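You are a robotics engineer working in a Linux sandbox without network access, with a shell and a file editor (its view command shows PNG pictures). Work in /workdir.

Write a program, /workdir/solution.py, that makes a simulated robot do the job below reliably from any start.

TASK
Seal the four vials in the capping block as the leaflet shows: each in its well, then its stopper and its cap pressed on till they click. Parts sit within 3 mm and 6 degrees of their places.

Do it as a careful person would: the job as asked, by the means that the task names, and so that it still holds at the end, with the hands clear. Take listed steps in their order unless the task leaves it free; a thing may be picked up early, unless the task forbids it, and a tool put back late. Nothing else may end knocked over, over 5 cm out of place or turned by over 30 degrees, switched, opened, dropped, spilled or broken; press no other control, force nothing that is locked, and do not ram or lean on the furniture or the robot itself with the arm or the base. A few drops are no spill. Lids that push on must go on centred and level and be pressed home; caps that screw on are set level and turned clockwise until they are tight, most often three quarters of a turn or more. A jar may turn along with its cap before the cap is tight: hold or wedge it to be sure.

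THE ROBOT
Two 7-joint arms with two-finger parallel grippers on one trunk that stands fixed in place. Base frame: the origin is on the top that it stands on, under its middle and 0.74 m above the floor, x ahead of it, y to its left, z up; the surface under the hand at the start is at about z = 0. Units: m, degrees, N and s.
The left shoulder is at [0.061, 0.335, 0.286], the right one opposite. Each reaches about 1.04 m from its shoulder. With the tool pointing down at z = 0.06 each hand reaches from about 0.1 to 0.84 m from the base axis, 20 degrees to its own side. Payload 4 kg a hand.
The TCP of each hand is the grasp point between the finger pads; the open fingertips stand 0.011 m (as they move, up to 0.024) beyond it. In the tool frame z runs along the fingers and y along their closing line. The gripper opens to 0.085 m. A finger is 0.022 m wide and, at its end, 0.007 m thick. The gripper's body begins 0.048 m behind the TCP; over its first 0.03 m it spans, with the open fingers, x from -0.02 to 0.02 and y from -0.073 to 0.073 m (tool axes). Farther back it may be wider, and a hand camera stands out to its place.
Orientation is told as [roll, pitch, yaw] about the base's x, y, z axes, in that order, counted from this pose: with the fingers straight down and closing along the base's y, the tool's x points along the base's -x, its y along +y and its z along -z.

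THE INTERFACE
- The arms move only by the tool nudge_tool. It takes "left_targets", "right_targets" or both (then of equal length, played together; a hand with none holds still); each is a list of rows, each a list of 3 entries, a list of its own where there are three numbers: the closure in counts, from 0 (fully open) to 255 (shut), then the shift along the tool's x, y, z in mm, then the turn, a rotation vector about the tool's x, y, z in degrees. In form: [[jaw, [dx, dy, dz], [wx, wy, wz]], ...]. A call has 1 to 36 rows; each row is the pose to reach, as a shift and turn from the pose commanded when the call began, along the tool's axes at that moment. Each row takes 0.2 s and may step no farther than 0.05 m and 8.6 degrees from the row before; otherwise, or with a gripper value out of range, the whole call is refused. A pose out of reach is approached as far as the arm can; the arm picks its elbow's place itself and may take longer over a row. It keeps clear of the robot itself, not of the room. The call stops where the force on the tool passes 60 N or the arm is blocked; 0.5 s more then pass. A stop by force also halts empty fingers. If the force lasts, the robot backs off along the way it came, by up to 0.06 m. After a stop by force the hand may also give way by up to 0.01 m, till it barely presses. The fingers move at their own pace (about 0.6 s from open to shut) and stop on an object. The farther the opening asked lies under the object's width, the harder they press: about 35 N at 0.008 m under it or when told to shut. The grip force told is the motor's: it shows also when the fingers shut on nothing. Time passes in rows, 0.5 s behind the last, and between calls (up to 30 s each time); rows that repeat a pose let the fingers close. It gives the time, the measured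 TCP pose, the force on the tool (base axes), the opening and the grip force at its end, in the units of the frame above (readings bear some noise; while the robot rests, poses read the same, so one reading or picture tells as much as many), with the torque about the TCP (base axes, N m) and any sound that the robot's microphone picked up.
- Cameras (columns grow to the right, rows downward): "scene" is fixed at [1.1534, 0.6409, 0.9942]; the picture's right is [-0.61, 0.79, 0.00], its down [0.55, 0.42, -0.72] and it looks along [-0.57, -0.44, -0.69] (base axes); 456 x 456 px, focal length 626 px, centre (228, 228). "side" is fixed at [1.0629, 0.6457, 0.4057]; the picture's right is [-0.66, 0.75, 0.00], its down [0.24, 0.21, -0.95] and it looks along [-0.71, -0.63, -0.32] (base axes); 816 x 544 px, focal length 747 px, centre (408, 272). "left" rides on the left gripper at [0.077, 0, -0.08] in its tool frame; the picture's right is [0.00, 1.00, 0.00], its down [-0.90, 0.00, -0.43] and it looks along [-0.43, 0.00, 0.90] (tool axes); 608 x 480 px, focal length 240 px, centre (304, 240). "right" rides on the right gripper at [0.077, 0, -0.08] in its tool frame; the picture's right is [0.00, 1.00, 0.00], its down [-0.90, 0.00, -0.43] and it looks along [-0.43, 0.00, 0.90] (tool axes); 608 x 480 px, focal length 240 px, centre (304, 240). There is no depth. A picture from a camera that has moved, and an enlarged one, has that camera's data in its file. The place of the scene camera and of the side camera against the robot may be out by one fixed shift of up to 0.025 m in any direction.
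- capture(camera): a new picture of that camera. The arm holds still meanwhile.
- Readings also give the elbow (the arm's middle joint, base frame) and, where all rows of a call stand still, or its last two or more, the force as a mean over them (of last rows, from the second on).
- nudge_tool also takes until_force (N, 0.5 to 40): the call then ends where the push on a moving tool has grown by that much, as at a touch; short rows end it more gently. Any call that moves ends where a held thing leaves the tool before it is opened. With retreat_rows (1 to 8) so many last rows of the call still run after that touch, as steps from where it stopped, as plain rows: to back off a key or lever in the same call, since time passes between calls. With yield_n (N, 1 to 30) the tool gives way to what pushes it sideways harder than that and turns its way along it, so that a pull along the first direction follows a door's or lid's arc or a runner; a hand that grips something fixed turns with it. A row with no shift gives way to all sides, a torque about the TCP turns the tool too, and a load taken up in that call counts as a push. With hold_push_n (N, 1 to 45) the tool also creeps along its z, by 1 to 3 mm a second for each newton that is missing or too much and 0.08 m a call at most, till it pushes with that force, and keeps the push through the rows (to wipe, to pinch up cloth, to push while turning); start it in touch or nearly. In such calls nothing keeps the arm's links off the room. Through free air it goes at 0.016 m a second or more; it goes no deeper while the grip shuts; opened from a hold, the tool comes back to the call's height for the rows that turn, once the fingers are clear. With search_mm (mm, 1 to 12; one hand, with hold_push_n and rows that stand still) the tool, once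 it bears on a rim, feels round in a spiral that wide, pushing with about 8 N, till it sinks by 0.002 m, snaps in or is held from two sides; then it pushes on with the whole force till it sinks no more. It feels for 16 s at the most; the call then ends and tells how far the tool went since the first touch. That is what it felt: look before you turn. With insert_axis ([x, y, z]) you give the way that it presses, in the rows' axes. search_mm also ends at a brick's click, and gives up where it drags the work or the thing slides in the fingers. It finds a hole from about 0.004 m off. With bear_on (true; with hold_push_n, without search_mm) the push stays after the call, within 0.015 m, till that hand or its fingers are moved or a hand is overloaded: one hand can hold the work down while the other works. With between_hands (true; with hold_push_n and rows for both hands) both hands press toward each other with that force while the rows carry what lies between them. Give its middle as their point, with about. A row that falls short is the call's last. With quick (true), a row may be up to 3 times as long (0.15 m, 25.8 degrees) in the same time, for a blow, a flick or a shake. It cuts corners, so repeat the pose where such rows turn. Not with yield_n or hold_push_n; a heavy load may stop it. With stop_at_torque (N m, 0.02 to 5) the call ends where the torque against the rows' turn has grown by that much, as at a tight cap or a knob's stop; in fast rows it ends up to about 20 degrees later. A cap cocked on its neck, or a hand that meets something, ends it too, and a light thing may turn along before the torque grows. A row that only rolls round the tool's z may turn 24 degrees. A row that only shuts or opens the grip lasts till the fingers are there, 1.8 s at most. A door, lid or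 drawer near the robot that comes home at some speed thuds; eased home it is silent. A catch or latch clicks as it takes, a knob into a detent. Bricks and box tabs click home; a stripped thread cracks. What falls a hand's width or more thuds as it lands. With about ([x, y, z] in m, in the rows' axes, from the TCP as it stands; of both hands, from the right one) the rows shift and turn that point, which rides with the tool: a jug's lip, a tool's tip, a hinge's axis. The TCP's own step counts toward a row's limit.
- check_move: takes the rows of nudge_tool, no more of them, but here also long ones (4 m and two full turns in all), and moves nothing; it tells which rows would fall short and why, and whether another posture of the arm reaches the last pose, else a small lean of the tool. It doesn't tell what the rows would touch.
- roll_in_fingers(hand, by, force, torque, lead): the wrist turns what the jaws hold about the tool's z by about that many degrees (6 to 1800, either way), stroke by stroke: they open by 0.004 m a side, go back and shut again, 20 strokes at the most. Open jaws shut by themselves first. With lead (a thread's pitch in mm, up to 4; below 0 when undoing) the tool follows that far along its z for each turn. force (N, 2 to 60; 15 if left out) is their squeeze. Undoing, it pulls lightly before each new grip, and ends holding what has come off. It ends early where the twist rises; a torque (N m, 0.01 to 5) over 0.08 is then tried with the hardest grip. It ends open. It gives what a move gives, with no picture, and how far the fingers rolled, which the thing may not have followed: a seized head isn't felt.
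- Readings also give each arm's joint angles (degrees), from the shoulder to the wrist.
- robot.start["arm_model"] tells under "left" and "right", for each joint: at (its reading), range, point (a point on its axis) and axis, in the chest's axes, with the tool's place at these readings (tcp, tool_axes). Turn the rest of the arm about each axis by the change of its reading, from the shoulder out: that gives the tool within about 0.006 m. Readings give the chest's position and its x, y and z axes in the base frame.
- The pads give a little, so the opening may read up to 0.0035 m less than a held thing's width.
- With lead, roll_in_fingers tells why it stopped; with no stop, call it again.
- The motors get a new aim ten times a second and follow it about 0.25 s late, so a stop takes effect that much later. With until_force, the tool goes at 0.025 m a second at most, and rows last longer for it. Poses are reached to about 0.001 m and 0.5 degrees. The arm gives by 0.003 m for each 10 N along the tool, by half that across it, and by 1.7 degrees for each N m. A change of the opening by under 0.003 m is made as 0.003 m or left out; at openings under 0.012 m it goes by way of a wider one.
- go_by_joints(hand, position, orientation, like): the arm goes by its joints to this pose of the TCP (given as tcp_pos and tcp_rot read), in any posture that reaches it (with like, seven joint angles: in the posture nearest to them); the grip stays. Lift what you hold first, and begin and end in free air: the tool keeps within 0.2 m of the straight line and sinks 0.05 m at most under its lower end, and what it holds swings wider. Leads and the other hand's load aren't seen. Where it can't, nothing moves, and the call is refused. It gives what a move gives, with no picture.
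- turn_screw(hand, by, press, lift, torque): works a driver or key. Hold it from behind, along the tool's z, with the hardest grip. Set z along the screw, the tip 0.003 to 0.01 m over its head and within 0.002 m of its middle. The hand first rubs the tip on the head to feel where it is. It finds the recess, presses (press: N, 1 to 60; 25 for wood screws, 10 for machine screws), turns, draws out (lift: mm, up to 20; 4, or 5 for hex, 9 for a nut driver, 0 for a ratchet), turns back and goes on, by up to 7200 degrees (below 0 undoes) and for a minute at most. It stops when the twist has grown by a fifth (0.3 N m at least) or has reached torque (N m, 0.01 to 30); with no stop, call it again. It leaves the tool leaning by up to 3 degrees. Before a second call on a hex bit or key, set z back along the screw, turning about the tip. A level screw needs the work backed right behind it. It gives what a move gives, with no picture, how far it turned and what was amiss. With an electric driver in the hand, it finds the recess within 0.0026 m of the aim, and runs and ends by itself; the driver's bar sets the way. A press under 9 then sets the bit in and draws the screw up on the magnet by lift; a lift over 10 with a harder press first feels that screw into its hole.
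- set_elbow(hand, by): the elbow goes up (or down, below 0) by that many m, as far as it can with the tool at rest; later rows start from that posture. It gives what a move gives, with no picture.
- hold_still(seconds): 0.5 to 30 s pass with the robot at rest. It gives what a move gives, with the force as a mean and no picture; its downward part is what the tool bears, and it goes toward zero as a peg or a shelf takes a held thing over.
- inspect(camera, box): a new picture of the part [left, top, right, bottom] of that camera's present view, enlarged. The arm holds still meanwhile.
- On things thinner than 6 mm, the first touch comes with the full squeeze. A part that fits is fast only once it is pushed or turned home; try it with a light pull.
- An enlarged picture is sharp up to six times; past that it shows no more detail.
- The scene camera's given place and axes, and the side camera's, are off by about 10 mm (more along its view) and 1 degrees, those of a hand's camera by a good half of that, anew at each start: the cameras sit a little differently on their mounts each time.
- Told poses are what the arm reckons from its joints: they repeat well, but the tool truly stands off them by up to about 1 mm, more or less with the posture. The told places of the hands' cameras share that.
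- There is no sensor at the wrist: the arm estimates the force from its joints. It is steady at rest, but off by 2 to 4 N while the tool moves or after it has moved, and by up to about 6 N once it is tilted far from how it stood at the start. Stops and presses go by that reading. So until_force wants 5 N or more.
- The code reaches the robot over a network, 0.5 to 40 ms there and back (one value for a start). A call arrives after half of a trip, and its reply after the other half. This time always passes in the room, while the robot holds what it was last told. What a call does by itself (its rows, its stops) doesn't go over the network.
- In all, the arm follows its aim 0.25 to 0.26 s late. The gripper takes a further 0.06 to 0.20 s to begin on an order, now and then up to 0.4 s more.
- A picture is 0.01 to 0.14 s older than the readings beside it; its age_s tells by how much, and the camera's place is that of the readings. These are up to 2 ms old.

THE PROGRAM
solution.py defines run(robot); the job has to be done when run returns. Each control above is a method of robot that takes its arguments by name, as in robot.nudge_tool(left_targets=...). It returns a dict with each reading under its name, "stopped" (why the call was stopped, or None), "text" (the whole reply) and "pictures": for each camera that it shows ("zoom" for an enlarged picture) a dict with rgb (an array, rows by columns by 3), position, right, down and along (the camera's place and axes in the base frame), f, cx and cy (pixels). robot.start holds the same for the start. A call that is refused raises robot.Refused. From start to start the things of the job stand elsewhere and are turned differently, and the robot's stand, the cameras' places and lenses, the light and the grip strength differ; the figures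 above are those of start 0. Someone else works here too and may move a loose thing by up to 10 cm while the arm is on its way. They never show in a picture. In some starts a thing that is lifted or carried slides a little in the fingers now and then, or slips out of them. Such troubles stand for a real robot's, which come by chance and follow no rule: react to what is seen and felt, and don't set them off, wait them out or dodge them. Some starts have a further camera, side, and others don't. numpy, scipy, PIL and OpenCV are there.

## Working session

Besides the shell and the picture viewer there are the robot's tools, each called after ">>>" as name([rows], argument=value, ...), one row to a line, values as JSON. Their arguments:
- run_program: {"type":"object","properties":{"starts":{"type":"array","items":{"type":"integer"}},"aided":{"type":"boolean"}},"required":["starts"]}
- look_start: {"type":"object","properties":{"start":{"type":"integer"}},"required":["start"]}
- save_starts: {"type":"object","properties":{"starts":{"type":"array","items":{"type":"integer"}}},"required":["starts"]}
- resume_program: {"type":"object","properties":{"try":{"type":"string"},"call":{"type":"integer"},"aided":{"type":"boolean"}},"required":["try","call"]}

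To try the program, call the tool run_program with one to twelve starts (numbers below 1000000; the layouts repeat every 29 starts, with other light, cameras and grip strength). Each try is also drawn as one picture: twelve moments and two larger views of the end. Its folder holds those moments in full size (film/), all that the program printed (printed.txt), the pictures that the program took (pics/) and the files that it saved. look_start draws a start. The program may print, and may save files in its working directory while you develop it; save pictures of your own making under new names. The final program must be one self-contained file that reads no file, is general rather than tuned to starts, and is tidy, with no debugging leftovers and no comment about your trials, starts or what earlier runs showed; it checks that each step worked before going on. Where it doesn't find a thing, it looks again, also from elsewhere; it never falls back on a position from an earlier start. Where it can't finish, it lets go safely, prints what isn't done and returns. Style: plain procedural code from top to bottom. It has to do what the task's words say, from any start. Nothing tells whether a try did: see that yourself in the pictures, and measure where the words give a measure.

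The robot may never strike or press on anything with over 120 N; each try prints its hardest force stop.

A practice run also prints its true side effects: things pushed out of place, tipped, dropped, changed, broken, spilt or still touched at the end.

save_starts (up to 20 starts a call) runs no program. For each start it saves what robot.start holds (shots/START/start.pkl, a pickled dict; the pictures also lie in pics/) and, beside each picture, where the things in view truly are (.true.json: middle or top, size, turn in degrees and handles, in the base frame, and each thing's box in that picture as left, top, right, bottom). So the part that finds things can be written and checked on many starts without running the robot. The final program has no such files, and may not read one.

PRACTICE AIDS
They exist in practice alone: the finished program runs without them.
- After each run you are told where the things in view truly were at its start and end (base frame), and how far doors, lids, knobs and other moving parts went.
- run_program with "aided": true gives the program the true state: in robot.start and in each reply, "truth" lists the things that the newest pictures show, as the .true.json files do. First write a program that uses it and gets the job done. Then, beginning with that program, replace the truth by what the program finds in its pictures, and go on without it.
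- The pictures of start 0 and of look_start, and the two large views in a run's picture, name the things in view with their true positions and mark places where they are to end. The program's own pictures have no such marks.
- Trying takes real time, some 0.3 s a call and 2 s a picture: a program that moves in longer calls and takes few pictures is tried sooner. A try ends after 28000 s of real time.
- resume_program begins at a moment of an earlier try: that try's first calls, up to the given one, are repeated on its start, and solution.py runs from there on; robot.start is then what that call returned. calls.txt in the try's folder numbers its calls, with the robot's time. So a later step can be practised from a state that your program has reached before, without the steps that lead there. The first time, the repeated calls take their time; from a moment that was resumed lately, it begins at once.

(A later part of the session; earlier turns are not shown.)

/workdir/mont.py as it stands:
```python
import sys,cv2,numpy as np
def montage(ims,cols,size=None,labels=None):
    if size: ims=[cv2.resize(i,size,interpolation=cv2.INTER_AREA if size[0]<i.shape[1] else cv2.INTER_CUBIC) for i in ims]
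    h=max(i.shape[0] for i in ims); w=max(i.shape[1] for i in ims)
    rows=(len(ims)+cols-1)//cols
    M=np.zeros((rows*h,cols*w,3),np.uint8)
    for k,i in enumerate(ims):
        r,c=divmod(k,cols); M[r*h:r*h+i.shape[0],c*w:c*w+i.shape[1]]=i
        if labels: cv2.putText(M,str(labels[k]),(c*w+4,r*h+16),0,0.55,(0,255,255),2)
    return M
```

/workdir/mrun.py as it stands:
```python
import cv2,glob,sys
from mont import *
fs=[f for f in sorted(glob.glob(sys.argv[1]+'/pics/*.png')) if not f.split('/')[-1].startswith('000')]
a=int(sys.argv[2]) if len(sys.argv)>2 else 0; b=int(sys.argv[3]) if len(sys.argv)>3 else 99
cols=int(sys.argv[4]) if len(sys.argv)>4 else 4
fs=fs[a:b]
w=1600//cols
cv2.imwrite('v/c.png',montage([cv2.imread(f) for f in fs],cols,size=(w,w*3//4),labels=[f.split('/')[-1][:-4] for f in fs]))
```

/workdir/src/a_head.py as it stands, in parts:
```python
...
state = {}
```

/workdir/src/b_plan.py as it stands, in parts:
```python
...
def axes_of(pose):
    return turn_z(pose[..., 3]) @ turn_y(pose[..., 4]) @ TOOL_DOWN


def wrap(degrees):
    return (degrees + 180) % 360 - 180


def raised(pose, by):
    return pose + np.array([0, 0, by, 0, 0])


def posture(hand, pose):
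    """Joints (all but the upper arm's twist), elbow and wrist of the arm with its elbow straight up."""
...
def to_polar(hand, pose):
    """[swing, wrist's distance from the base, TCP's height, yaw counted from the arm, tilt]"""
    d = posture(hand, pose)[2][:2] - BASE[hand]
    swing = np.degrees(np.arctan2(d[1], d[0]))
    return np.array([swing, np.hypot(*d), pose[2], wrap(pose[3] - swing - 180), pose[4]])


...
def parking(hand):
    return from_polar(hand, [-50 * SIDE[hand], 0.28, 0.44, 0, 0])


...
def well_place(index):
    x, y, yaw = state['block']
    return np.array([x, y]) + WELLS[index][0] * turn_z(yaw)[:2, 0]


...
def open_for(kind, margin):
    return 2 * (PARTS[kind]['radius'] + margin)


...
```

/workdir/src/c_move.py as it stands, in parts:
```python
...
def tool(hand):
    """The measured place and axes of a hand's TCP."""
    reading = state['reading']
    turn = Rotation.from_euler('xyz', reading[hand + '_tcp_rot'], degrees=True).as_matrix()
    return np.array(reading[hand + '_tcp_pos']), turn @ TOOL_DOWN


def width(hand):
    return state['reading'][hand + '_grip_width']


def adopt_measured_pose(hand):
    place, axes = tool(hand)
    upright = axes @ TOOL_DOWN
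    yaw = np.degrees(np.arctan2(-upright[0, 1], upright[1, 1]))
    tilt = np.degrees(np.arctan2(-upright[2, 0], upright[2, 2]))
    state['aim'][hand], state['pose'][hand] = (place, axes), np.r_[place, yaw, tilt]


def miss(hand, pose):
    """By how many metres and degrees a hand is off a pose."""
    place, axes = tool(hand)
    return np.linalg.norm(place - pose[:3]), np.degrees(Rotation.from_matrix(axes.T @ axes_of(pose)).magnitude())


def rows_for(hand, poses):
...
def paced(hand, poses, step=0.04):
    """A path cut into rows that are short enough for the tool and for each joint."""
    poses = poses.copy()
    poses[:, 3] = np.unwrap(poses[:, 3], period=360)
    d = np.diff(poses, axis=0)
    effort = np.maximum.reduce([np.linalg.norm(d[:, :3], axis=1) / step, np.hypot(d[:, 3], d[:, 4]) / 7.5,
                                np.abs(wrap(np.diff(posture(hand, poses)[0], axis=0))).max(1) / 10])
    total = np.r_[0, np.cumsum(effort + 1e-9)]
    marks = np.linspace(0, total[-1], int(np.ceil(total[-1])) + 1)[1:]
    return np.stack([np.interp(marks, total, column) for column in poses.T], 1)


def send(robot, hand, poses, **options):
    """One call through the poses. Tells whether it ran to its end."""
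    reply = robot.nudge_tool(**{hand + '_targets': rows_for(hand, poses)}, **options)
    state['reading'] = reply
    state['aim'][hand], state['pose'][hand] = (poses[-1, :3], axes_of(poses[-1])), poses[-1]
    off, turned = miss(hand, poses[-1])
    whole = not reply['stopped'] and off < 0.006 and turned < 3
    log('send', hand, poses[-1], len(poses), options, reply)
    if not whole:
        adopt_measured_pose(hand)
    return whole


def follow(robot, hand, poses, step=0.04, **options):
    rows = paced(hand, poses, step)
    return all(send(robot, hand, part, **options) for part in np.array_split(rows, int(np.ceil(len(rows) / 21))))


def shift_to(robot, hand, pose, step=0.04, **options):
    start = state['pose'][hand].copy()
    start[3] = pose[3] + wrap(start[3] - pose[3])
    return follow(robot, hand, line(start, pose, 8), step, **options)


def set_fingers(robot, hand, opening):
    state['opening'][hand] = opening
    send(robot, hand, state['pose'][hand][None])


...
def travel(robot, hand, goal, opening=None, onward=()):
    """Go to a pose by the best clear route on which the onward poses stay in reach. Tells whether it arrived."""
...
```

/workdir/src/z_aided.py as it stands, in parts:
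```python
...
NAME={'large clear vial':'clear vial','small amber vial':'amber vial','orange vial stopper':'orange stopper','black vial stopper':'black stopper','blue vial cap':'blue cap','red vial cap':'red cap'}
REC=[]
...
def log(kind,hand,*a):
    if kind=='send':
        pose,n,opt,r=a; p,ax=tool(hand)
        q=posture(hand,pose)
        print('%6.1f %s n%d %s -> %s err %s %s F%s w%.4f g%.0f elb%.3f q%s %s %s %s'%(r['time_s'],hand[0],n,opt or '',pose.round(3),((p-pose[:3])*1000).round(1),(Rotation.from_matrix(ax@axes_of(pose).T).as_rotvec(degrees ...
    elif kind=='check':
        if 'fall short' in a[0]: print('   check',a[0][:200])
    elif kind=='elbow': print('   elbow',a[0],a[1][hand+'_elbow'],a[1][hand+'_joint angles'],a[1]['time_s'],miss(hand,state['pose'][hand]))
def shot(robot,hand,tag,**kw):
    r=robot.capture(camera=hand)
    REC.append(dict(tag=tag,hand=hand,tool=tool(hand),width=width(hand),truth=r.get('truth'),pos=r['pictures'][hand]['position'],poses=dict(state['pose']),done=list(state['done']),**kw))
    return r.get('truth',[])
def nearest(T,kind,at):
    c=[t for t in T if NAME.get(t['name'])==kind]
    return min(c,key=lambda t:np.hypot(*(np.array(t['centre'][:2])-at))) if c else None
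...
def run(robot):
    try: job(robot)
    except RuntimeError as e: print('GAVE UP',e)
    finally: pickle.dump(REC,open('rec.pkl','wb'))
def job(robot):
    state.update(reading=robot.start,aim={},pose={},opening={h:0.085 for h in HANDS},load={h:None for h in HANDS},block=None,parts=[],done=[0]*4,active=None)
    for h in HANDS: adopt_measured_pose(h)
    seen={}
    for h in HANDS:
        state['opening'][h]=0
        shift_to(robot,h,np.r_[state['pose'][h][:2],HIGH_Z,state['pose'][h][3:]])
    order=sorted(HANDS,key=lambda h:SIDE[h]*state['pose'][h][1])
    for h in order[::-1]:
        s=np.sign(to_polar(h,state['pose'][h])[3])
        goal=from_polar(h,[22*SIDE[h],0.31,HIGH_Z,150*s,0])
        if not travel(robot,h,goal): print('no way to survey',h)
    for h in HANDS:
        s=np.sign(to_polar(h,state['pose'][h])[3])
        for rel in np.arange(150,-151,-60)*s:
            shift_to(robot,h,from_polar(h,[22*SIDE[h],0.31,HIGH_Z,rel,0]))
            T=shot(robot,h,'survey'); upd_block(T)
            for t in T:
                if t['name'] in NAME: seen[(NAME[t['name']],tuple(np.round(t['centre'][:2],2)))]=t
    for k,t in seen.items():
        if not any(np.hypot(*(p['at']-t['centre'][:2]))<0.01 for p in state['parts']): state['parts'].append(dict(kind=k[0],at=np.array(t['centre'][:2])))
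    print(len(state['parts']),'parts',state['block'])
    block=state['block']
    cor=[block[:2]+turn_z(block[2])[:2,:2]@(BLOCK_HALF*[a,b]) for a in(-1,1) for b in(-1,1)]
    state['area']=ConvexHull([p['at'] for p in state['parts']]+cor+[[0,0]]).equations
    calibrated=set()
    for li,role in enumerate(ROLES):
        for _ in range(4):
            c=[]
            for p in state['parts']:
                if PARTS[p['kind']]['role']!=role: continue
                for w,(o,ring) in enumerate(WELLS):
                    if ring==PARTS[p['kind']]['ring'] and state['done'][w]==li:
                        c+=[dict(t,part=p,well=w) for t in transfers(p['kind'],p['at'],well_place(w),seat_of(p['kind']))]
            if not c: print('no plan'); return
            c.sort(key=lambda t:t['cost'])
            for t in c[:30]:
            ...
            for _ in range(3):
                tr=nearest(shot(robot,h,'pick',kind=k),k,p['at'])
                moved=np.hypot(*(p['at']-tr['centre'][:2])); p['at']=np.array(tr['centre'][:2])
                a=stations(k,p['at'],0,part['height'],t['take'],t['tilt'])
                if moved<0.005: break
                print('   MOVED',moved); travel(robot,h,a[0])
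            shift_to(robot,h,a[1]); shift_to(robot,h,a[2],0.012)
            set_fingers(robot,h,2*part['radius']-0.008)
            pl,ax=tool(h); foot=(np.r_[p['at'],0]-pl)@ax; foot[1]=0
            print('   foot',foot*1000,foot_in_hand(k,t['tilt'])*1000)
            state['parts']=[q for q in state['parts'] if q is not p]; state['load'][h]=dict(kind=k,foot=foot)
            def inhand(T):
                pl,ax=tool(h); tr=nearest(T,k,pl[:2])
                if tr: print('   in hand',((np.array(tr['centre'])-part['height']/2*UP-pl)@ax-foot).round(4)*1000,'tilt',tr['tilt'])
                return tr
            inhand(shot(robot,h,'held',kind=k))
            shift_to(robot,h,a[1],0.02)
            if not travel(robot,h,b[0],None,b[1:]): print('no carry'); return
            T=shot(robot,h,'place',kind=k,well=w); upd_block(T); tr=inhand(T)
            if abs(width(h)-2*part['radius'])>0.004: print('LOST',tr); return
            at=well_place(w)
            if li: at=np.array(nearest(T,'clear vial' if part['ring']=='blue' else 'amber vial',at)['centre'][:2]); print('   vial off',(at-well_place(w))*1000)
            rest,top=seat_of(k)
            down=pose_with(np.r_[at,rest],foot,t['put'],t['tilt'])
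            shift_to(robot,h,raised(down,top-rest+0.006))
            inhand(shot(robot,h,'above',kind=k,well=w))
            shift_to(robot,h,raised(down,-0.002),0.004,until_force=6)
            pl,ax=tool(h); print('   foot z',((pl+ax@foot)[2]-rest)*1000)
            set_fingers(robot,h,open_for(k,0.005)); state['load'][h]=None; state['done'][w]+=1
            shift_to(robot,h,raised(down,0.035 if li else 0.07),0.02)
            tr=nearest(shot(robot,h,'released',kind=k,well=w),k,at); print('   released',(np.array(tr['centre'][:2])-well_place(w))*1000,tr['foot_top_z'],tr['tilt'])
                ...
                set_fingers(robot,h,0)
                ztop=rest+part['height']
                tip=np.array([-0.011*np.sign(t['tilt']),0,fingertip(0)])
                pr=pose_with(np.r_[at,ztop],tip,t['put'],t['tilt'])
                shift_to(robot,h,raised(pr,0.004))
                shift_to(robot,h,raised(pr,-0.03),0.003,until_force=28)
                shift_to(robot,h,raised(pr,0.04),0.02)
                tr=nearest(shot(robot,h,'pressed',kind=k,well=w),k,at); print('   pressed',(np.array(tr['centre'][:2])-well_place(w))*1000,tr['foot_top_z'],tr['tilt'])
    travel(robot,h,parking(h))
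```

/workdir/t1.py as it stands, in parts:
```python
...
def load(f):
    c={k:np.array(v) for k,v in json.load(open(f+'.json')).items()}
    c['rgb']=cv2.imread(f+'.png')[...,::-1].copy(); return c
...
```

```bash
cd /workdir; sed -n '19,200p' runs/015_start26/printed.txt | sed 's/stopped in row.*tool got/STOP/' | cut -c1-175
```

```text
PLAN clear vial [0.32  0.163] 0 right 0 90.0 97.5 0.9
  38.2 l n16  -> [  0.24    0.544   0.44  230.      0.   ] err [-0.2  0.5  0.2] [ 0.   0.  -0.1] F[0.5, 0.6, 0.0] w0.0000 g26 elb0.015 q[-34  -5  15  86   1  98  -1]   
  41.3 r n11  -> [  0.2    -0.025   0.21  110.344   0.   ] err [-0.2  0.1  0.2] [ 0.1 -0.3 -0. ] F[-0.8, 0.4, -1.2] w0.0000 g28 elb0.108 q[  19   20  -60  113   20   58 -157] 
   elbow [ 0.0925 -0.2593  0.6993] [0.127, -0.2742, 0.6972] [43.7, 12.3, -25.5, 113.6, 6.5, 55.4, -142.2] 43.3 (np.float64(0.00037416573867745864), np.float64(0.17540001905946
  46.5 r n13  -> [  0.2    -0.025   0.21  200.344   0.   ] err [0.7 0.2 0.2] [-0.2 -0.1  0.1] F[-1.1, -0.6, 0.7] w0.0000 g28 elb0.065 q[ 31  15 -41 113  12  56 -58]   
  49.8 r n13  -> [  0.2    -0.025   0.21  290.344   0.   ] err [0.3 0.7 0.6] [ 0.1 -0.1 -0. ] F[-1.0, 0.5, 0.0] w0.0000 g28 elb0.117 q[ 17  21 -62 113  22  59  21]   
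   elbow [ 0.0925 -0.2593  0.6993] [0.1388, -0.2779, 0.696] [37.3, 13.4, -33.4, 113.4, 8.9, 55.6, 35.2] 51.5 (np.float64(0.0007549834435272028), np.float64(0.2821843263851711)
  54.7 r n13  -> [  0.2    -0.025   0.21  380.344   0.   ] err [0.4 0.6 0.2] [ 0.3 -0.1 -0.1] F[-0.3, 0.0, 1.1] w0.0000 g28 elb0.093 q[ 22  18 -54 113  17  57 116]   
   elbow [ 0.0925 -0.2593  0.6993] [0.1551, -0.2843, 0.693] [29.8, 15.2, -43.1, 113.2, 12.5, 56.1, 121.2] 55.9 (np.float64(0.0005099019513594061), np.float64(0.282033307687180
  60.8 r n20  -> [  0.246   0.051   0.188 231.45    0.   ] err [0.5 0.1 0.4] [ 0.  -0.1  0.1] F[0.8, 0.0, 0.1] w0.0651 g0 elb0.025 q[ 57  23  -9 101   4  56 -16]   
  65.2 r n19  -> [ 0.32   0.173  0.168 90.     0.   ] err [ 0.4  0.6 -0.3] [-0.3  0.  -0.1] F[-1.6, 0.1, -0.2] w0.0651 g0 elb0.065 q[  76   43   27   72  -19   69 -139]   
  66.2 r n2  -> [ 0.32   0.163  0.122 90.     0.   ] err [-0.2  0.3 -0.6] [-0.2  0.1  0.1] F[-0.8, 0.1, 1.6] w0.0651 g0 elb0.067 q[  76   45   26   78  -20   62 -137]   
  67.9 r n6  -> [ 0.32   0.163  0.06  90.     0.   ] err [0.1 0.  0.1] [-0.2 -0.   0.1] F[0.1, -1.0, 0.8] w0.0651 g0 elb0.069 q[  75   50   24   81  -22   54 -135]   
  69.0 r n1  -> [ 0.32   0.163  0.06  90.     0.   ] err [0.4 0.1 0. ] [-0.2 -0.1  0.1] F[0.2, -1.2, 0.9] w0.0487 g27 elb0.068 q[  75   50   24   81  -22   54 -135]   
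   foot [-0.1101  0.     59.9992] [-0.  0. 60.]
   in hand [ 0.  -0.5  0. ] tilt 0
  70.4 r n4  -> [ 0.32   0.163  0.122 90.     0.   ] err [ 0.1 -0.2  0.3] [-0.2 -0.1  0.1] F[-1.1, 0.6, 0.4] w0.0487 g27 elb0.067 q[  76   45   26   78  -20   62 -137]   
  72.5 r n6  -> [ 0.199  0.087  0.106 97.5    0.   ] err [0.4 0.1 0.7] [ 0.1  0.3 -0.2] F[-0.5, 0.3, -0.6] w0.0487 g27 elb0.058 q[  87   33   24  105  -18   46 -137]   
   in hand [ 0.2 -0.2 -0.3] tilt 0
  73.2 r n1  -> [ 0.2    0.077  0.092 97.5    0.   ] err [ 0.7 -0.2 -0.6] [-0.   0.3 -0.2] F[0.1, 0.6, -0.3] w0.0487 g28 elb0.057 q[  86   34   23  108  -19   43 -136]   
   in hand [-0.1 -0.6 -0.6] tilt 0
  75.4 r n8 {'until_force': 6} -> [ 0.2    0.077  0.064 97.5    0.   ] err [0.1 0.5 2.1] [-0.   0.2 -0.3] F[-0.6, 0.8, 4.5] w0.0487 g27 elb0.058 q[  86   36   22  109  -21   3
   foot z 0.10117426853548626
  76.8 r n1  -> [ 0.2    0.077  0.064 97.5    0.   ] err [0.2 0.4 2.1] [-0.   0.2 -0.2] F[0.3, 1.6, 0.4] w0.0596 g0 elb0.057 q[  85   36   22  109  -21   39 -134]   
  78.1 r n4  -> [ 0.2    0.077  0.136 97.5    0.   ] err [0.3 0.7 1. ] [ 0.1  0.2 -0.2] F[0.3, 0.1, -0.4] w0.0596 g0 elb0.056 q[  88   29   25  105  -16   50 -138]   
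   released [0. 0.] [0.006, 0.094] 0
PLAN amber vial [0.198 0.243] 1 right 0 105.0 97.5 0.8
  80.4 r n5  -> [  0.195   0.253   0.15  105.      0.   ] err [0.3 0.6 0.4] [-0.1  0.1 -0.1] F[0.0, 1.0, 0.3] w0.0596 g0 elb0.051 q[  87   48   22   65  -17   70 -141]   
  81.4 r n2  -> [  0.198   0.243   0.104 105.      0.   ] err [ 0.8 -0.2 -0.3] [-0.   0.1 -0.1] F[-0.9, 0.4, 0.9] w0.0596 g0 elb0.053 q[  87   49   21   71  -18   63 -139]   
  83.0 r n5  -> [  0.198   0.243   0.052 105.      0.   ] err [ 0.1  0.4 -0.6] [-0.   0.1 -0.1] F[-1.0, 2.1, 0.6] w0.0596 g0 elb0.054 q[  86   53   20   73  -19   57 -138]   
  84.1 r n1  -> [  0.198   0.243   0.052 105.      0.   ] err [0.1 0.5 0.5] [-0.1  0.2 -0.1] F[-1.0, 1.7, 0.4] w0.0420 g28 elb0.054 q[  86   53   20   73  -19   57 -138]   
   foot [ 0.4575  0.     52.5005] [-0.  0. 52.]
   in hand [ 0.3 -0.9 -0. ] tilt 0
  85.3 r n3  -> [  0.198   0.243   0.104 105.      0.   ] err [ 0.2 -0.2 -0. ] [-0.1  0.1 -0.1] F[0.8, 1.4, -0.7] w0.0420 g28 elb0.053 q[  87   49   21   71  -18   63 -139]   
  88.2 r n10  -> [ 0.199  0.019  0.106 97.5    0.   ] err [0.2 0.1 0.2] [ 0.  -0.1 -0. ] F[0.3, -0.5, -0.3] w0.0420 g28 elb0.051 q[  85   27   23  117  -16   39 -134]   
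   in hand [ 0.7 -0.9 -0.3] tilt 0
  89.1 r n1  -> [ 0.2    0.009  0.085 97.5    0.   ] err [-0.  -0.4  0.2] [-0.1 -0.1  0. ] F[1.0, 1.3, 0.5] w0.0420 g28 elb0.050 q[  84   29   22  120  -18   35 -132]   
   in hand [-0.4  0.   0.2] tilt 0
  91.7 r n8 {'until_force': 6} -> [ 0.2    0.009  0.057 97.5    0.   ] err [-0.1  0.6  2.2] [-0.1 -0.   0. ] F[-0.3, 0.3, 1.0] w0.0420 g27 elb0.050 q[  82   32   19  121  -20 
   foot z 0.20041214572742544
  92.7 r n1  -> [ 0.2    0.01   0.059 97.5    0.1  ] err [ 0.1  0.  -0.1] [-0.  0.  0.] F[0.1, 0.5, 0.4] w0.0517 g0 elb0.049 q[  82   32   19  121  -20   30 -130]   
  94.0 r n4  -> [ 0.2    0.009  0.129 97.5    0.   ] err [ 0.6 -0.3  0.6] [ 0.  -0.1  0. ] F[0.0, 0.4, -0.2] w0.0517 g0 elb0.048 q[  86   23   25  117  -14   42 -135]   
   released [ 1. -0.] [0.006, 0.076] 0
PLAN amber vial [0.14 0.17] 2 right 0 112.5 97.5 0.9
  96.3 r n6  -> [  0.136   0.179   0.15  112.5     0.   ] err [ 0.2 -0.2 -0. ] [-0.1 -0.2 -0.2] F[-0.8, -0.5, 0.5] w0.0575 g0 elb0.046 q[  93   37   19   86  -13   60 -138]   
  97.3 r n2  -> [  0.14    0.17    0.104 112.5     0.   ] err [ 0.7 -0.2  0.4] [ 0.   0.  -0.3] F[-0.5, 0.0, 2.1] w0.0575 g0 elb0.047 q[  92   39   18   91  -15   52 -136]   
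  98.8 r n5  -> [  0.14    0.17    0.052 112.5     0.   ] err [0.9 0.  0.1] [-0.1 -0.  -0.3] F[0.0, 0.2, 0.8] w0.0575 g0 elb0.047 q[  91   44   17   93  -17   45 -135]   
 100.0 r n1  -> [  0.14    0.17    0.052 112.5     0.   ] err [ 0.1 -0.8  0.4] [ 0.   0.  -0.3] F[0.1, 0.6, 1.4] w0.0416 g27 elb0.047 q[  91   44   17   94  -17   45 -135]   
   foot [-0.7785  0.     52.4   ] [-0.  0. 52.]
   in hand [ 0.4 -1.1  0. ] tilt 0
 101.1 r n3  -> [  0.14    0.17    0.104 112.5     0.   ] err [ 0.7 -0.2  0.6] [ 0.   0.  -0.2] F[-0.6, 0.2, 0.7] w0.0416 g28 elb0.046 q[  92   39   18   91  -15   52 -136]   
 105.2 r n15  -> [ 0.199 -0.049  0.106 97.5    0.   ] err [ 1.2 -0.7  0. ] [0.1 0.  0.2] F[0.9, 0.1, 1.2] w0.0416 g27 elb0.048 q[  84   21   27  128  -17   34 -127]   
   in hand [ 1.1 -0.1 -0.4] tilt 0
 106.0 r n1  -> [ 0.2   -0.06   0.084 97.5    0.   ] err [ 0.4  0.4 -0.3] [0.  0.  0.2] F[0.1, 1.3, -0.2] w0.0416 g27 elb0.048 q[  81   24   24  131  -20   29 -123]   
   in hand [ 0.4 -0.5 -0.3] tilt 0
 108.4 r n8 {'until_force': 6} -> [ 0.2   -0.06   0.056 97.5    0.   ] err [ 0.1 -0.1  1.9] [0.  0.  0.2] F[-0.1, 1.5, -0.1] w0.0416 g28 elb0.046 q[  78   28   20  132  -24   
   foot z -0.1000000000000046
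 109.6 r n1  -> [ 0.2   -0.06   0.058 97.7   -0.   ] err [0. 0. 0.] [0. 0. 0.] F[-0.1, 1.4, -0.7] w0.0525 g0 elb0.047 q[  78   28   20  132  -24   23 -120]   
 110.9 r n4  -> [ 0.2   -0.06   0.128 97.5    0.   ] err [ 0.5 -0.4  0.2] [ 0.2 -0.1 -0.3] F[-0.2, 0.2, 0.5] w0.0525 g0 elb0.044 q[  86   17   29  128  -14   38 -130]   
   released [ 1. -1.] [0.006, 0.076] 0
PLAN clear vial [0.347 0.283] 3 left 0 172.5 112.5 1.0
 115.9 r n18  -> [  0.24   -0.544   0.44  130.      0.   ] err [-1.9 -1.5 -0.4] [-0.  -0.1 -0.4] F[0.4, -0.1, 0.1] w0.0000 g27 elb0.142 q[ 37 -20  61  88  17 102 -25]   
   elbow [ 0.0399 -0.3061  0.7054] [-0.014, -0.3652, 0.699] [19.8, -11.8, 55.6, 87.6, 9.8, 99.0, -13.5] 117.3 (np.float64(0.0017263640674140192), np.float64(0.4123105133080028
 122.1 l n19  -> [  0.2    -0.025   0.21  111.523   0.   ] err [-0.6  0.7 -0.2] [-0.2 -0.1 -0.2] F[-0.3, 1.4, -0.3] w0.0000 g27 elb0.081 q[ 38  21 -40 106  16  59 -16]   
   elbow [0.1031 0.2207 0.6899] [0.1609, 0.2409, 0.685] [44.1, 19.1, -31.6, 106.0, 11.7, 58.1, -11.7] 123.3 (np.float64(0.0010440306508910616), np.float64(0.24403031668600333)
 124.1 l n1  -> [  0.2    -0.025   0.21  111.523   0.   ] err [-0.7  0.6  0.1] [-0.1 -0.  -0.2] F[-1.1, 1.0, -0.9] w0.0000 g26 elb0.061 q[ 44  19 -32 106  12  58 -12]   
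 125.0 l n1  -> [  0.2    -0.025   0.21  111.523   0.   ] err [-0.7  0.6  0.1] [-0.1 -0.  -0.2] F[-1.1, 1.0, -1.0] w0.0000 g26 elb0.061 q[ 44  19 -32 106  12  58 -12]   
 125.8 l n1  -> [  0.2    -0.025   0.21  111.523   0.   ] err [-0.7  0.6  0.2] [-0.1 -0.  -0.2] F[-1.1, 1.0, -1.0] w0.0000 g26 elb0.061 q[ 44  19 -32 106  12  58 -12]   
 128.2 l n9  -> [  0.337   0.284   0.168 172.5     0.   ] err [-0.4  1.  -0.3] [-0.3  0.   0.2] F[-2.1, 1.7, -0.6] w0.0651 g0 elb0.011 q[  4   8  -6 127   1  44  -2]   
 129.4 l n2  -> [  0.347   0.283   0.122 172.5     0.   ] err [-0.3  0.2  0.1] [-0.1  0.  -0.1] F[-1.4, -0.3, 0.5] w0.0651 g0 elb0.014 q[  5  16  -5 130   2  34  -4]   
 131.1 l n6  -> [  0.347   0.283   0.06  172.5     0.   ] err [-0.3  0.5 -0.3] [ 0.   0.  -0.1] F[-0.4, 1.3, 1.1] w0.0651 g0 elb0.015 q[  6  26  -3 134   4  20  -6]   
 132.7 l n1  -> [  0.347   0.283   0.06  172.5     0.   ] err [-0.3  0.6  0. ] [ 0.   0.  -0.1] F[-0.3, 1.4, 1.3] w0.0487 g28 elb0.015 q[  6  26  -3 134   4  20  -6]   
   foot [ 0.3767  0.     60.    ] [-0.  0. 60.]
   in hand [0.  0.6 0. ] tilt 0
 134.1 l n4  -> [  0.347   0.283   0.122 172.5     0.   ] err [-0.7  0.3  0.4] [-0.1 -0.1 -0. ] F[-1.8, 0.7, -0.7] w0.0487 g28 elb0.014 q[  5  16  -5 130   2  34  -4]   
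 138.0 l n15  -> [  0.196  -0.118   0.106 112.5     0.   ] err [-1.2 -0.1 -0.5] [-0.4  0.  -0.2] F[-1.7, 0.7, -1.7] w0.0487 g27 elb0.080 q[ 56  38 -26  98  20  48 -23]   
   elbow [0.1298 0.1006 0.6316] [0.178, 0.1151, 0.6281] [62.6, 35.9, -15.8, 98.4, 12.6, 47.4, -16.6] 139.1 (np.float64(0.0008989453347839231), np.float64(1.2171455823273133e-1
   in hand [ 0.6 -0.2  0.2] tilt 0
 139.9 l n1  -> [  0.2    -0.127   0.092 112.5     0.   ] err [-1.3  0.3  0.2] [ 0.   0.  -0.1] F[-2.0, 1.9, -0.1] w0.0487 g27 elb0.050 q[ 63  38 -15  97  13  46 -17]   
   in hand [ 0.3 -0.1  0.2] tilt 0
 142.1 l n8 {'until_force': 6} -> [  0.2    -0.127   0.064 112.5     0.   ] err [-0.6  0.6  2. ] [ 0.   0.  -0.1] F[-1.7, 1.4, 4.7] w0.0487 g28 elb0.051 q[ 64  41 -14  98  14 
   foot z 5.204170427930421e-15
 143.5 l n1  -> [  0.2    -0.127   0.064 112.5     0.   ] err [-0.7  0.7  2. ] [ 0.   0.  -0.1] F[-1.4, 0.0, 0.6] w0.0588 g0 elb0.051 q[ 64  41 -14  98  14  43 -17]   
 144.8 l n4  -> [  0.2    -0.127   0.136 112.5     0.   ] err [-0.5  0.9  0.4] [-0.1 -0.  -0.1] F[-0.6, 0.7, 0.2] w0.0588 g0 elb0.050 q[ 62  34 -17  95  12  53 -15]   
   released [0. 0.] [0.006, 0.094] 0
PLAN orange stopper [ 0.31  -0.039] 3 left 0 127.5 112.5 0.3
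 147.2 l n6  -> [  0.304  -0.031   0.092 127.5     0.   ] err [-0.4  0.3 -0.1] [-0.1  0.1 -0.3] F[-1.7, 1.5, -0.6] w0.0468 g0 elb0.039 q[ 48  34 -12 106  10  42 -12]   
 148.2 l n2  -> [  0.31   -0.039   0.046 127.5     0.   ] err [-0.7  0.5 -0.3] [ 0.   0.1 -0.3] F[-0.4, 1.6, 0.7] w0.0468 g0 elb0.039 q[ 49  40 -10 106  11  36 -13]   
 149.1 l n2  -> [  0.31   -0.039   0.029 127.5     0.   ] err [-1.1  0.8  0. ] [ 0.1  0.1 -0.4] F[-0.2, 0.8, 1.2] w0.0468 g0 elb0.038 q[ 49  42 -10 106  12  33 -14]   
 150.2 l n1  -> [  0.31   -0.039   0.029 127.5     0.   ] err [-1.1  0.7  0.1] [0. 0. 0.] F[-0.4, 0.1, 0.9] w0.0296 g20 elb0.037 q[ 49  42 -10 106  12  33 -14]   
   foot [ 1.225  0.    29.6  ] [-0.      0.     29.4858]
   in hand [ 0.  -0.4  0. ] tilt 1
 151.0 l n1  -> [  0.31   -0.039   0.046 127.5     0.   ] err [-0.6  0.3 -0.2] [0. 0. 0.] F[-1.5, 0.2, -0.5] w0.0296 g21 elb0.038 q[ 49  40 -10 106  11  36 -13]   
 153.9 l n11  -> [  0.196  -0.118   0.174 112.5     0.   ] err [-0.7  0.9  0.3] [ 0.3  0.1 -0.1] F[-0.4, 1.3, -0.8] w0.0296 g20 elb0.053 q[ 60  31 -19  93  11  58 -15]   
   in hand [ 0.1 -0.  -0.3] tilt 1
   vial off [0. 0.]
 154.9 l n2  -> [  0.2    -0.126   0.13  112.5     0.   ] err [-0.7 -0.1 -0.2] [ 0.1  0.  -0. ] F[0.4, -0.1, -0.3] w0.0300 g22 elb0.054 q[ 61  35 -18  95  13  52 -17]   
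   in hand [-0.2  0.2 -0.2] tilt 1
 156.3 l n4 {'until_force': 6} -> [  0.2    -0.126   0.115 112.5     0.   ] err [-0.4 -0.1  2.2] [ 0.  -0.1 -0. ] F[0.2, 1.5, 4.4] w0.0304 g24 elb0.054 q[ 62  36 -18  96  14  
   foot z 0.20004508336668447
 157.6 l n1  -> [  0.2    -0.126   0.115 112.5     0.   ] err [-0.4 -0.1  2.2] [ 0.  -0.1 -0. ] F[-0.6, 0.8, -0.3] w0.0412 g0 elb0.054 q[ 62  36 -18  96  14  50 -17]   
 158.6 l n2  -> [  0.2    -0.126   0.152 112.5     0.   ] err [-0.8  0.5  0.8] [-0.1 -0.1  0. ] F[-1.6, 1.5, -0.5] w0.0412 g0 elb0.052 q[ 61  33 -18  94  12  55 -16]   
   released [0. 0.] [0.087, 0.099] 0
 159.8 l n1  -> [  0.2    -0.126   0.152 112.5     0.   ] err [-0.8  0.6 -0.1] [-0.1 -0.1  0. ] F[-1.5, 2.1, -0.8] w0.0000 g19 elb0.053 q[ 61  33 -18  94  12  55 -16]   
 160.5 l n1  -> [  0.2    -0.127   0.127 112.5     0.   ] err [-1.   0.6 -0.1] [ 0.  -0.1 -0. ] F[-0.8, 0.5, 0.2] w0.0000 g19 elb0.054 q[ 62  35 -18  95  13  52 -17]   
 162.7 l n12 {'until_force': 28} -> [  0.2    -0.127   0.093 112.5     0.   ] err [-1.2 -0.3 29.4] [ 0.  -0.1 -0. ] F[-2.2, 0.3, 1.4] w0.0000 g20 elb0.056 q[ 62  36 -18  95  1
 163.8 l n3  -> [  0.2    -0.127   0.163 112.5     0.   ] err [-0.2  0.7  0.1] [-0.1 -0.2  0. ] F[-0.2, 1.5, -0.9] w0.0000 g20 elb0.053 q[ 61  32 -19  92  12  57 -16]   
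   pressed [0. 0.] [0.086, 0.098] 0
PLAN black stopper [ 0.126 -0.18 ] 2 left 0 165.0 157.5 0.5
 166.5 l n9  -> [  0.116  -0.177   0.092 165.      0.   ] err [-0.3  0.5 -0.2] [-0.1  0.2  0. ] F[-0.2, 0.3, -0.3] w0.0433 g0 elb0.019 q[ 81  40  -4  90   3  49 -71]   
 167.5 l n2  -> [  0.126  -0.18    0.046 165.      0.   ] err [ 0.3  1.1 -0.2] [-0.1  0.2 -0.1] F[-1.2, 0.0, 0.2] w0.0433 g0 elb0.020 q[ 80  45  -4  92   4  43 -70]   
 168.4 l n2  -> [  0.126  -0.18    0.03  165.      0.   ] err [ 0.4  1.  -0.5] [-0.1  0.2 -0.1] F[-1.5, -0.6, 0.5] w0.0433 g0 elb0.020 q[ 80  47  -4  92   4  41 -70]   
 170.0 l n1  -> [  0.126  -0.18    0.03  165.      0.   ] err [ 0.4  0.9 -0.4] [-0.1  0.2 -0.1] F[-1.3, -1.0, 1.3] w0.0256 g20 elb0.020 q[ 80  47  -4  92   4  41 -70]   
   foot [-0.0491  0.     29.4036] [-0.      0.     29.7911]
   in hand [-0.5 -1.1 -0. ] tilt 2
 170.8 l n1  -> [  0.126  -0.18    0.046 165.      0.   ] err [-0.3  0.9  0. ] [-0.1  0.2 -0.1] F[-1.3, 0.4, -1.2] w0.0256 g20 elb0.019 q[ 80  45  -4  92   4  43 -70]   
 172.8 l n7  -> [  0.191  -0.055   0.156 157.5     0.   ] err [0.1 0.6 0. ] [-0.3  0.   0.1] F[-1.0, 0.6, 0.3] w0.0256 g21 elb0.021 q[ 66  24  -7 107   4  49 -52]   
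   in hand [-0.1 -0.7 -0.4] tilt 2
   vial off [ 1. -1.]
 173.8 l n2  -> [  0.201  -0.06    0.111 157.5     0.   ] err [ 0.4  1.2 -0.3] [0.  0.1 0.1] F[-0.5, 0.4, -0.4] w0.0260 g22 elb0.022 q[ 65  29  -6 109   4  42 -52]   
   in hand [-0.6 -0.6 -0.3] tilt 2
 175.4 l n4 {'until_force': 6} -> [  0.201  -0.06    0.096 157.5     0.   ] err [ 0.1 -0.2  2.9] [0.  0.1 0.1] F[-0.2, 0.2, 0.5] w0.0265 g24 elb0.022 q[ 66  31  -6 109   5  40
   foot z 0.8965622255191624
 176.4 l n1  -> [  0.201  -0.06    0.099 157.6    -0.1  ] err [ 0.3  1.2 -0.1] [ 0. -0. -0.] F[1.1, 0.5, -0.8] w0.0372 g0 elb0.022 q[ 66  30  -6 110   5  40 -52]   
 177.3 l n2  -> [  0.201  -0.06    0.133 157.5     0.   ] err [0.4 1.2 0.7] [-0.1  0.   0.1] F[-1.9, 0.2, -0.8] w0.0372 g0 elb0.022 q[ 65  27  -6 107   4  46 -51]   
   released [ 0. -1.] [0.069, 0.081] 0
 178.5 l n1  -> [  0.201  -0.06    0.133 157.5     0.   ] err [0.4 0.7 0.2] [-0.1  0.  -0.2] F[-1.9, 1.7, -1.1] w0.0000 g26 elb0.022 q[ 65  27  -6 107   4  46 -51]   
 179.2 l n1  -> [  0.201  -0.06    0.109 157.5     0.   ] err [-0.2  0.8 -0.3] [ 0.   0.  -0.3] F[0.4, 0.4, -0.3] w0.0000 g26 elb0.023 q[ 66  30  -6 109   4  42 -51]   
 181.2 l n12 {'until_force': 28} -> [  0.201  -0.06    0.075 157.5     0.   ] err [ 0.   0.2 29.3] [-0.1  0.  -0.2] F[-1.9, 1.1, 0.7] w0.0000 g26 elb0.033 q[ 66  30  -6 109   
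 182.4 l n3  -> [  0.201  -0.06    0.145 157.5     0.   ] err [ 0.6  0.6 -0.1] [-0.1  0.  -0.2] F[-1.2, 0.7, -1.4] w0.0000 g26 elb0.022 q[ 65  26  -7 106   4  48 -51]   
   pressed [ 1. -1.] [0.068, 0.08] 0
PLAN black stopper [0.273 0.311] 1 right 0 -105.0 -112.5 0.8
 188.3 l n20  -> [  0.24    0.544   0.44  230.      0.   ] err [ 0.5 -0.1  0.1] [-0.1 -0.2  0.2] F[-0.5, -1.0, -0.4] w0.0000 g26 elb0.048 q[ 3 -8 45 87  6 98 -8]   
 193.2 r n17  -> [  0.238  -0.017   0.35  243.443   0.   ] err [ 2.5 -1.5  0.2] [ 0.1  0.3 -0.5] F[-0.4, 0.7, -0.1] w0.0437 g0 elb0.003 q[70  6 12 92 -2 82  5]   
 197.7 r n16  -> [  0.27    0.301   0.092 255.      0.   ] err [ 3.8 -0.2  0. ] [-0.1  0.  -0.4] F[0.3, 1.0, 0.0] w0.0437 g0 elb0.005 q[73 60  6 47 -6 73  6]   
 198.7 r n2  -> [   0.273    0.311    0.046 -105.       0.   ] err [ 4.  -0.2  0.8] [-0.1  0.  -0.4] F[0.2, 1.2, 1.4] w0.0437 g0 elb0.005 q[73 65  6 45 -6 70  6]   
 200.3 r n2  -> [   0.273    0.311    0.03  -105.       0.   ] err [ 3.8 -0.9  1.2] [ 0.   0.  -0.4] F[0.0, 1.8, 0.6] w0.0437 g0 elb0.004 q[73 66  6 46 -6 68  6]   
 201.5 r n1  -> [   0.273    0.311    0.03  -105.       0.   ] err [ 3.8 -0.9  1.2] [ 0.   0.  -0.4] F[0.0, 1.9, 0.4] w0.0195 g0 elb0.004 q[73 66  6 46 -6 68  6]   
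   foot [-0.1414  0.     31.    ] [-0.      0.     29.7911]
   in hand [-48.6  34.4   0. ] tilt 0
 202.3 r n1  -> [   0.273    0.311    0.046 -105.       0.   ] err [ 4.2 -1.1  0.1] [-0.1  0.  -0.4] F[-0.4, 1.7, 0.4] w0.0195 g0 elb0.004 q[73 65  6 46 -5 70  6]   
 205.9 r n14  -> [  0.196  -0.      0.156 247.5     0.   ] err [ 2.  -0.6  0.4] [ 0.1  0.2 -0.5] F[-0.6, 0.5, -0.2] w0.0195 g0 elb0.008 q[ 73  18   8 116  -4  46   4]   
   in hand [-53.3  26.   57.3] tilt 0
LOST {'name': 'black vial stopper', 'centre': [0.201, -0.06, 0.074], 'size': [0.027, 0.027, 0.012], 'yaw': -76.0, 'tilt': 0, 'foot_top_z': [0.068, 0.08]}
```

```bash
cd /workdir && python - <<'E'
import pickle,glob
R=pickle.load(open('runs/015_start26/rec.pkl','rb'))
for i,r in enumerate(R[-5:]):
    print(r['tag'],r['tool'][0],[(t['name'],t['centre']) for t in r['truth'] if 'black' in t['name']])
print(R[-3]['truth'][0])
fs=sorted(glob.glob('runs/015_start26/pics/*.png')); print(len(fs),len(R),fs[:6])
E
python mrun.py runs/015_start26 16 40 6
```

```text
released [ 0.2014 -0.0588  0.1341] [('black vial stopper', [0.273, 0.311, 0.006]), ('black vial stopper', [0.2, -0.06, 0.075])]
pressed [ 0.2016 -0.0594  0.1449] [('black vial stopper', [0.273, 0.311, 0.006]), ('black vial stopper', [0.201, -0.06, 0.074])]
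pick [0.2742 0.3011 0.092 ] [('black vial stopper', [0.273, 0.311, 0.006]), ('black vial stopper', [0.201, -0.06, 0.074])]
held [0.2768 0.3101 0.031 ] [('black vial stopper', [0.297, 0.254, 0.006]), ('black vial stopper', [0.201, -0.06, 0.074])]
place [ 0.1982 -0.0008  0.1564] [('black vial stopper', [0.297, 0.254, 0.006]), ('black vial stopper', [0.201, -0.06, 0.074])]
{'name': 'vial capping block', 'centre': [0.2, -0.025, 0.013], 'size': [0.28, 0.076, 0.026], 'yaw': -90.0, 'tilt': 0, 'foot_top_z': [0.0, 0.026]}
59 55 ['runs/015_start26/pics/000_left.png', 'runs/015_start26/pics/000_right.png', 'runs/015_start26/pics/000_scene.png', 'runs/015_start26/pics/000_side.png', 'runs/015_start26/pics/010_left.png', 'runs/015_start26/pics/012_left.png']
```

View /workdir/v/c.png

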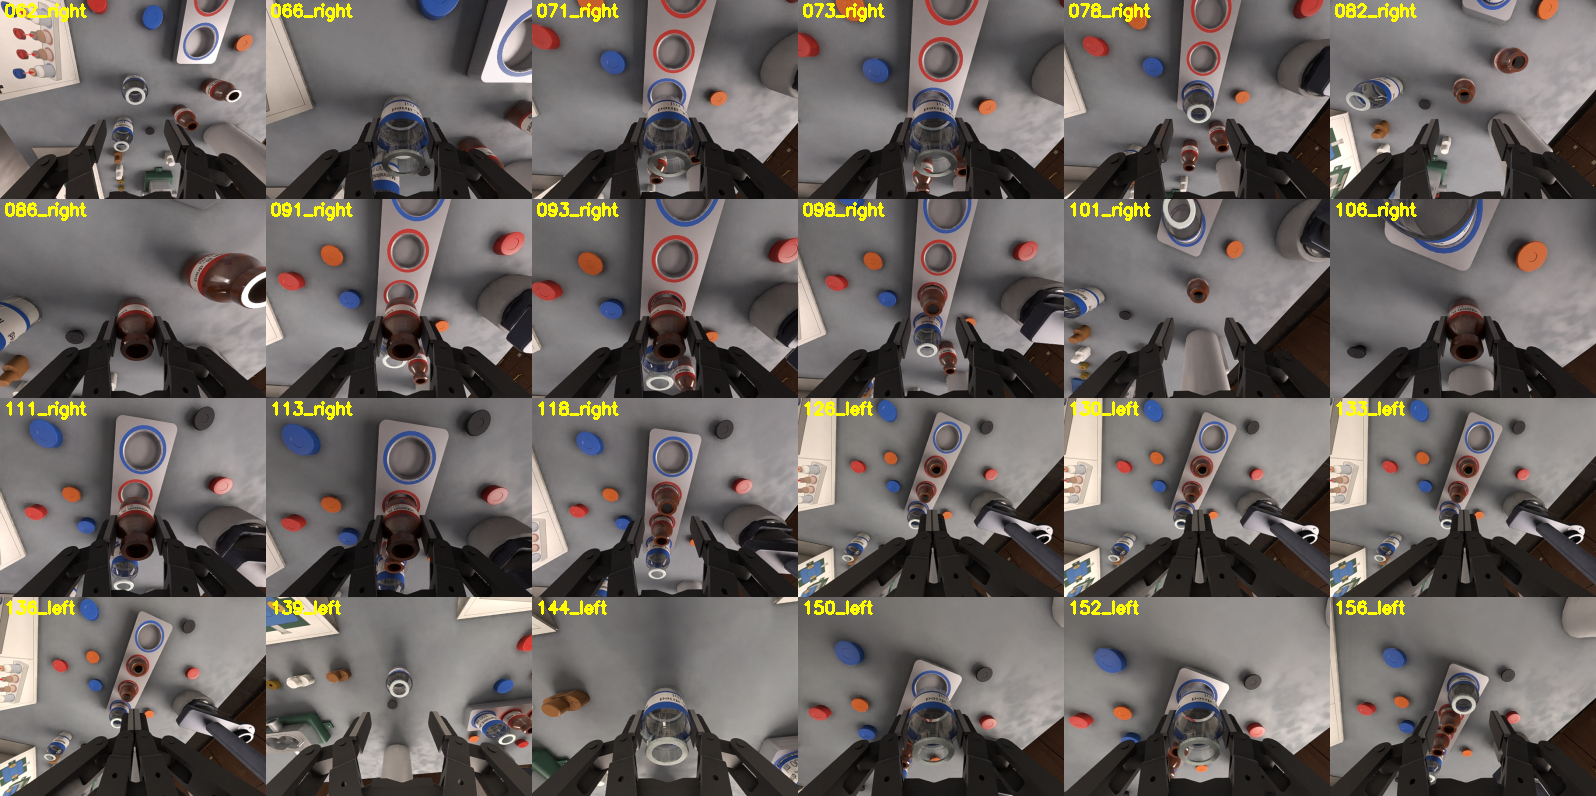

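```bash
cd /workdir && python - <<'E'
s=open('src/c_move.py').read()
a=s.index('def send'); b=s.index('def follow')
s=s[:a]+'''def send(robot, hand, poses, **options):
    """One call through the poses. Tells whether it ran to its end."""
    reply = robot.nudge_tool(**{hand + '_targets': rows_for(hand, poses)}, **options)
    state['reading'] = reply
    goal, goal_axes = poses[-1], axes_of(poses[-1])
    place, axes = tool(hand)
    off, turned = miss(hand, goal)
    whole = not reply['stopped'] and off < 0.008 and turned < 3
    log('send', hand, goal, len(poses), options, reply)
    if whole:
        # Rows count from the commanded pose, which is not told: keep its estimate near what is measured.
        trust = 0 if options else 0.4
        turn = Rotation.from_rotvec(trust * Rotation.from_matrix(axes @ goal_axes.T).as_rotvec()).as_matrix()
        state['aim'][hand], state['pose'][hand] = (goal[:3] + trust * (place - goal[:3]), turn @ goal_axes), goal
    elif options and turned < 3:
        state['aim'][hand], state['pose'][hand] = (place, goal_axes), np.r_[place, goal[3:]]
    else:
        adopt_measured_pose(hand)
    return whole


'''+s[b:]
s=s.replace("""np.hypot(d[:, 3], d[:, 4]) / 7.5,
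                                np.abs(wrap(np.diff(posture(hand, poses)[0], axis=0))).max(1) / 10])""","""np.hypot(d[:, 3], d[:, 4]) / 8,
                                np.abs(wrap(np.diff(posture(hand, poses)[0], axis=0))).max(1) / 10])""")
s=s.replace("> 0.07:","> 0.09:")
open('src/c_move.py','w').write(s)
s=open('src/z_aided.py').read()
s=s.replace("        for _ in range(4):\n            c=[]","        tries=0\n        while min(state['done'])==li:\n            tries+=1\n            if tries>9: return\n            c=[]")
s=s.replace("s=np.sign(to_polar(h,state['pose'][h])[3])\n                    for rel in (135*s,45*s,-45*s,-135*s):","s=1 if to_polar(h,state['pose'][h])[3]>0 else -1\n                    for rel in (135*s,45*s,-45*s,-135*s):")
s=s.replace("""            pl,ax=tool(h); foot=""","""            if abs(width(h)-2*part['radius'])>0.004:
                set_fingers(robot,h,open_for(k,0.008)); shift_to(robot,h,raised(a[0],0.05))
                tr=nearest([x for x in shot(robot,h,'missed',kind=k) if x['foot_top_z'][0]<0.004],k,p['at']); print('MISSED',p['at'],tr); p['at']=np.array(tr['centre'][:2]); continue
            pl,ax=tool(h); foot=""")
s=s.replace("""            shift_to(robot,h,a[1],0.02)
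            if not travel(robot,h,b[0],None,b[1:]): print('no carry'); return
""","""            shift_to(robot,h,a[1],0.02)
            inhand(shot(robot,h,'lifted',kind=k))
            if abs(width(h)-2*part['radius'])<0.004 and not travel(robot,h,b[0],None,b[1:]): print('no carry'); return
""")
s=s.replace("""print('LOST',tr); return""","""
                state['load'][h]=None; T=shot(robot,h,'lost',kind=k)+robot.capture(camera='scene').get('truth',[])
                c=[x for x in T if NAME.get(x['name'])==k and not any(np.hypot(*(q['at']-x['centre'][:2]))<0.01 for q in state['parts']) and not any(np.hypot(*(well_place(j)-x['centre'][:2]))<0.004 for j in range(4))]
                print('LOST',c)
                if not c or c[0]['tilt']>5: return
                state['parts'].append(dict(kind=k,at=np.array(c[0]['centre'][:2]))); continue""")
s=s.replace("""            if li: at=np.array(nearest(T,'clear vial' if part['ring']=='blue' else 'amber vial',at)['centre'][:2]); print('   vial off',(at-well_place(w))*1000)
""","")
s=s.replace("""    travel(robot,h,parking(h))""","""    travel(robot,h,parking(h)); print('ALL DONE')""")
s=s.replace("""        print('%6.1f %s n%d""","""        LINES.append('%6.1f %s n%d""")
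s=s.replace("REC=[]","REC=[]; LINES=[]\n_print=print\ndef print(*a): LINES.append(' '.join(map(str,a)))")
s=s.replace("""    finally: pickle.dump(REC,open('rec.pkl','wb'))""","""    finally:
        pickle.dump(REC,open('rec.pkl','wb')); open('log.txt','w').write('\\n'.join(LINES))
        _print('\\n'.join(l[:200] for l in LINES if l.startswith(('LOST','MISSED','GAVE','no ','ALL','   MOVED'))))""")
open('src/z_aided.py','w').write(s)
E
cat src/a_head.py src/b_plan.py src/c_move.py src/z_aided.py > solution.py; python -c "import solution"
```

```text
(no output)
```

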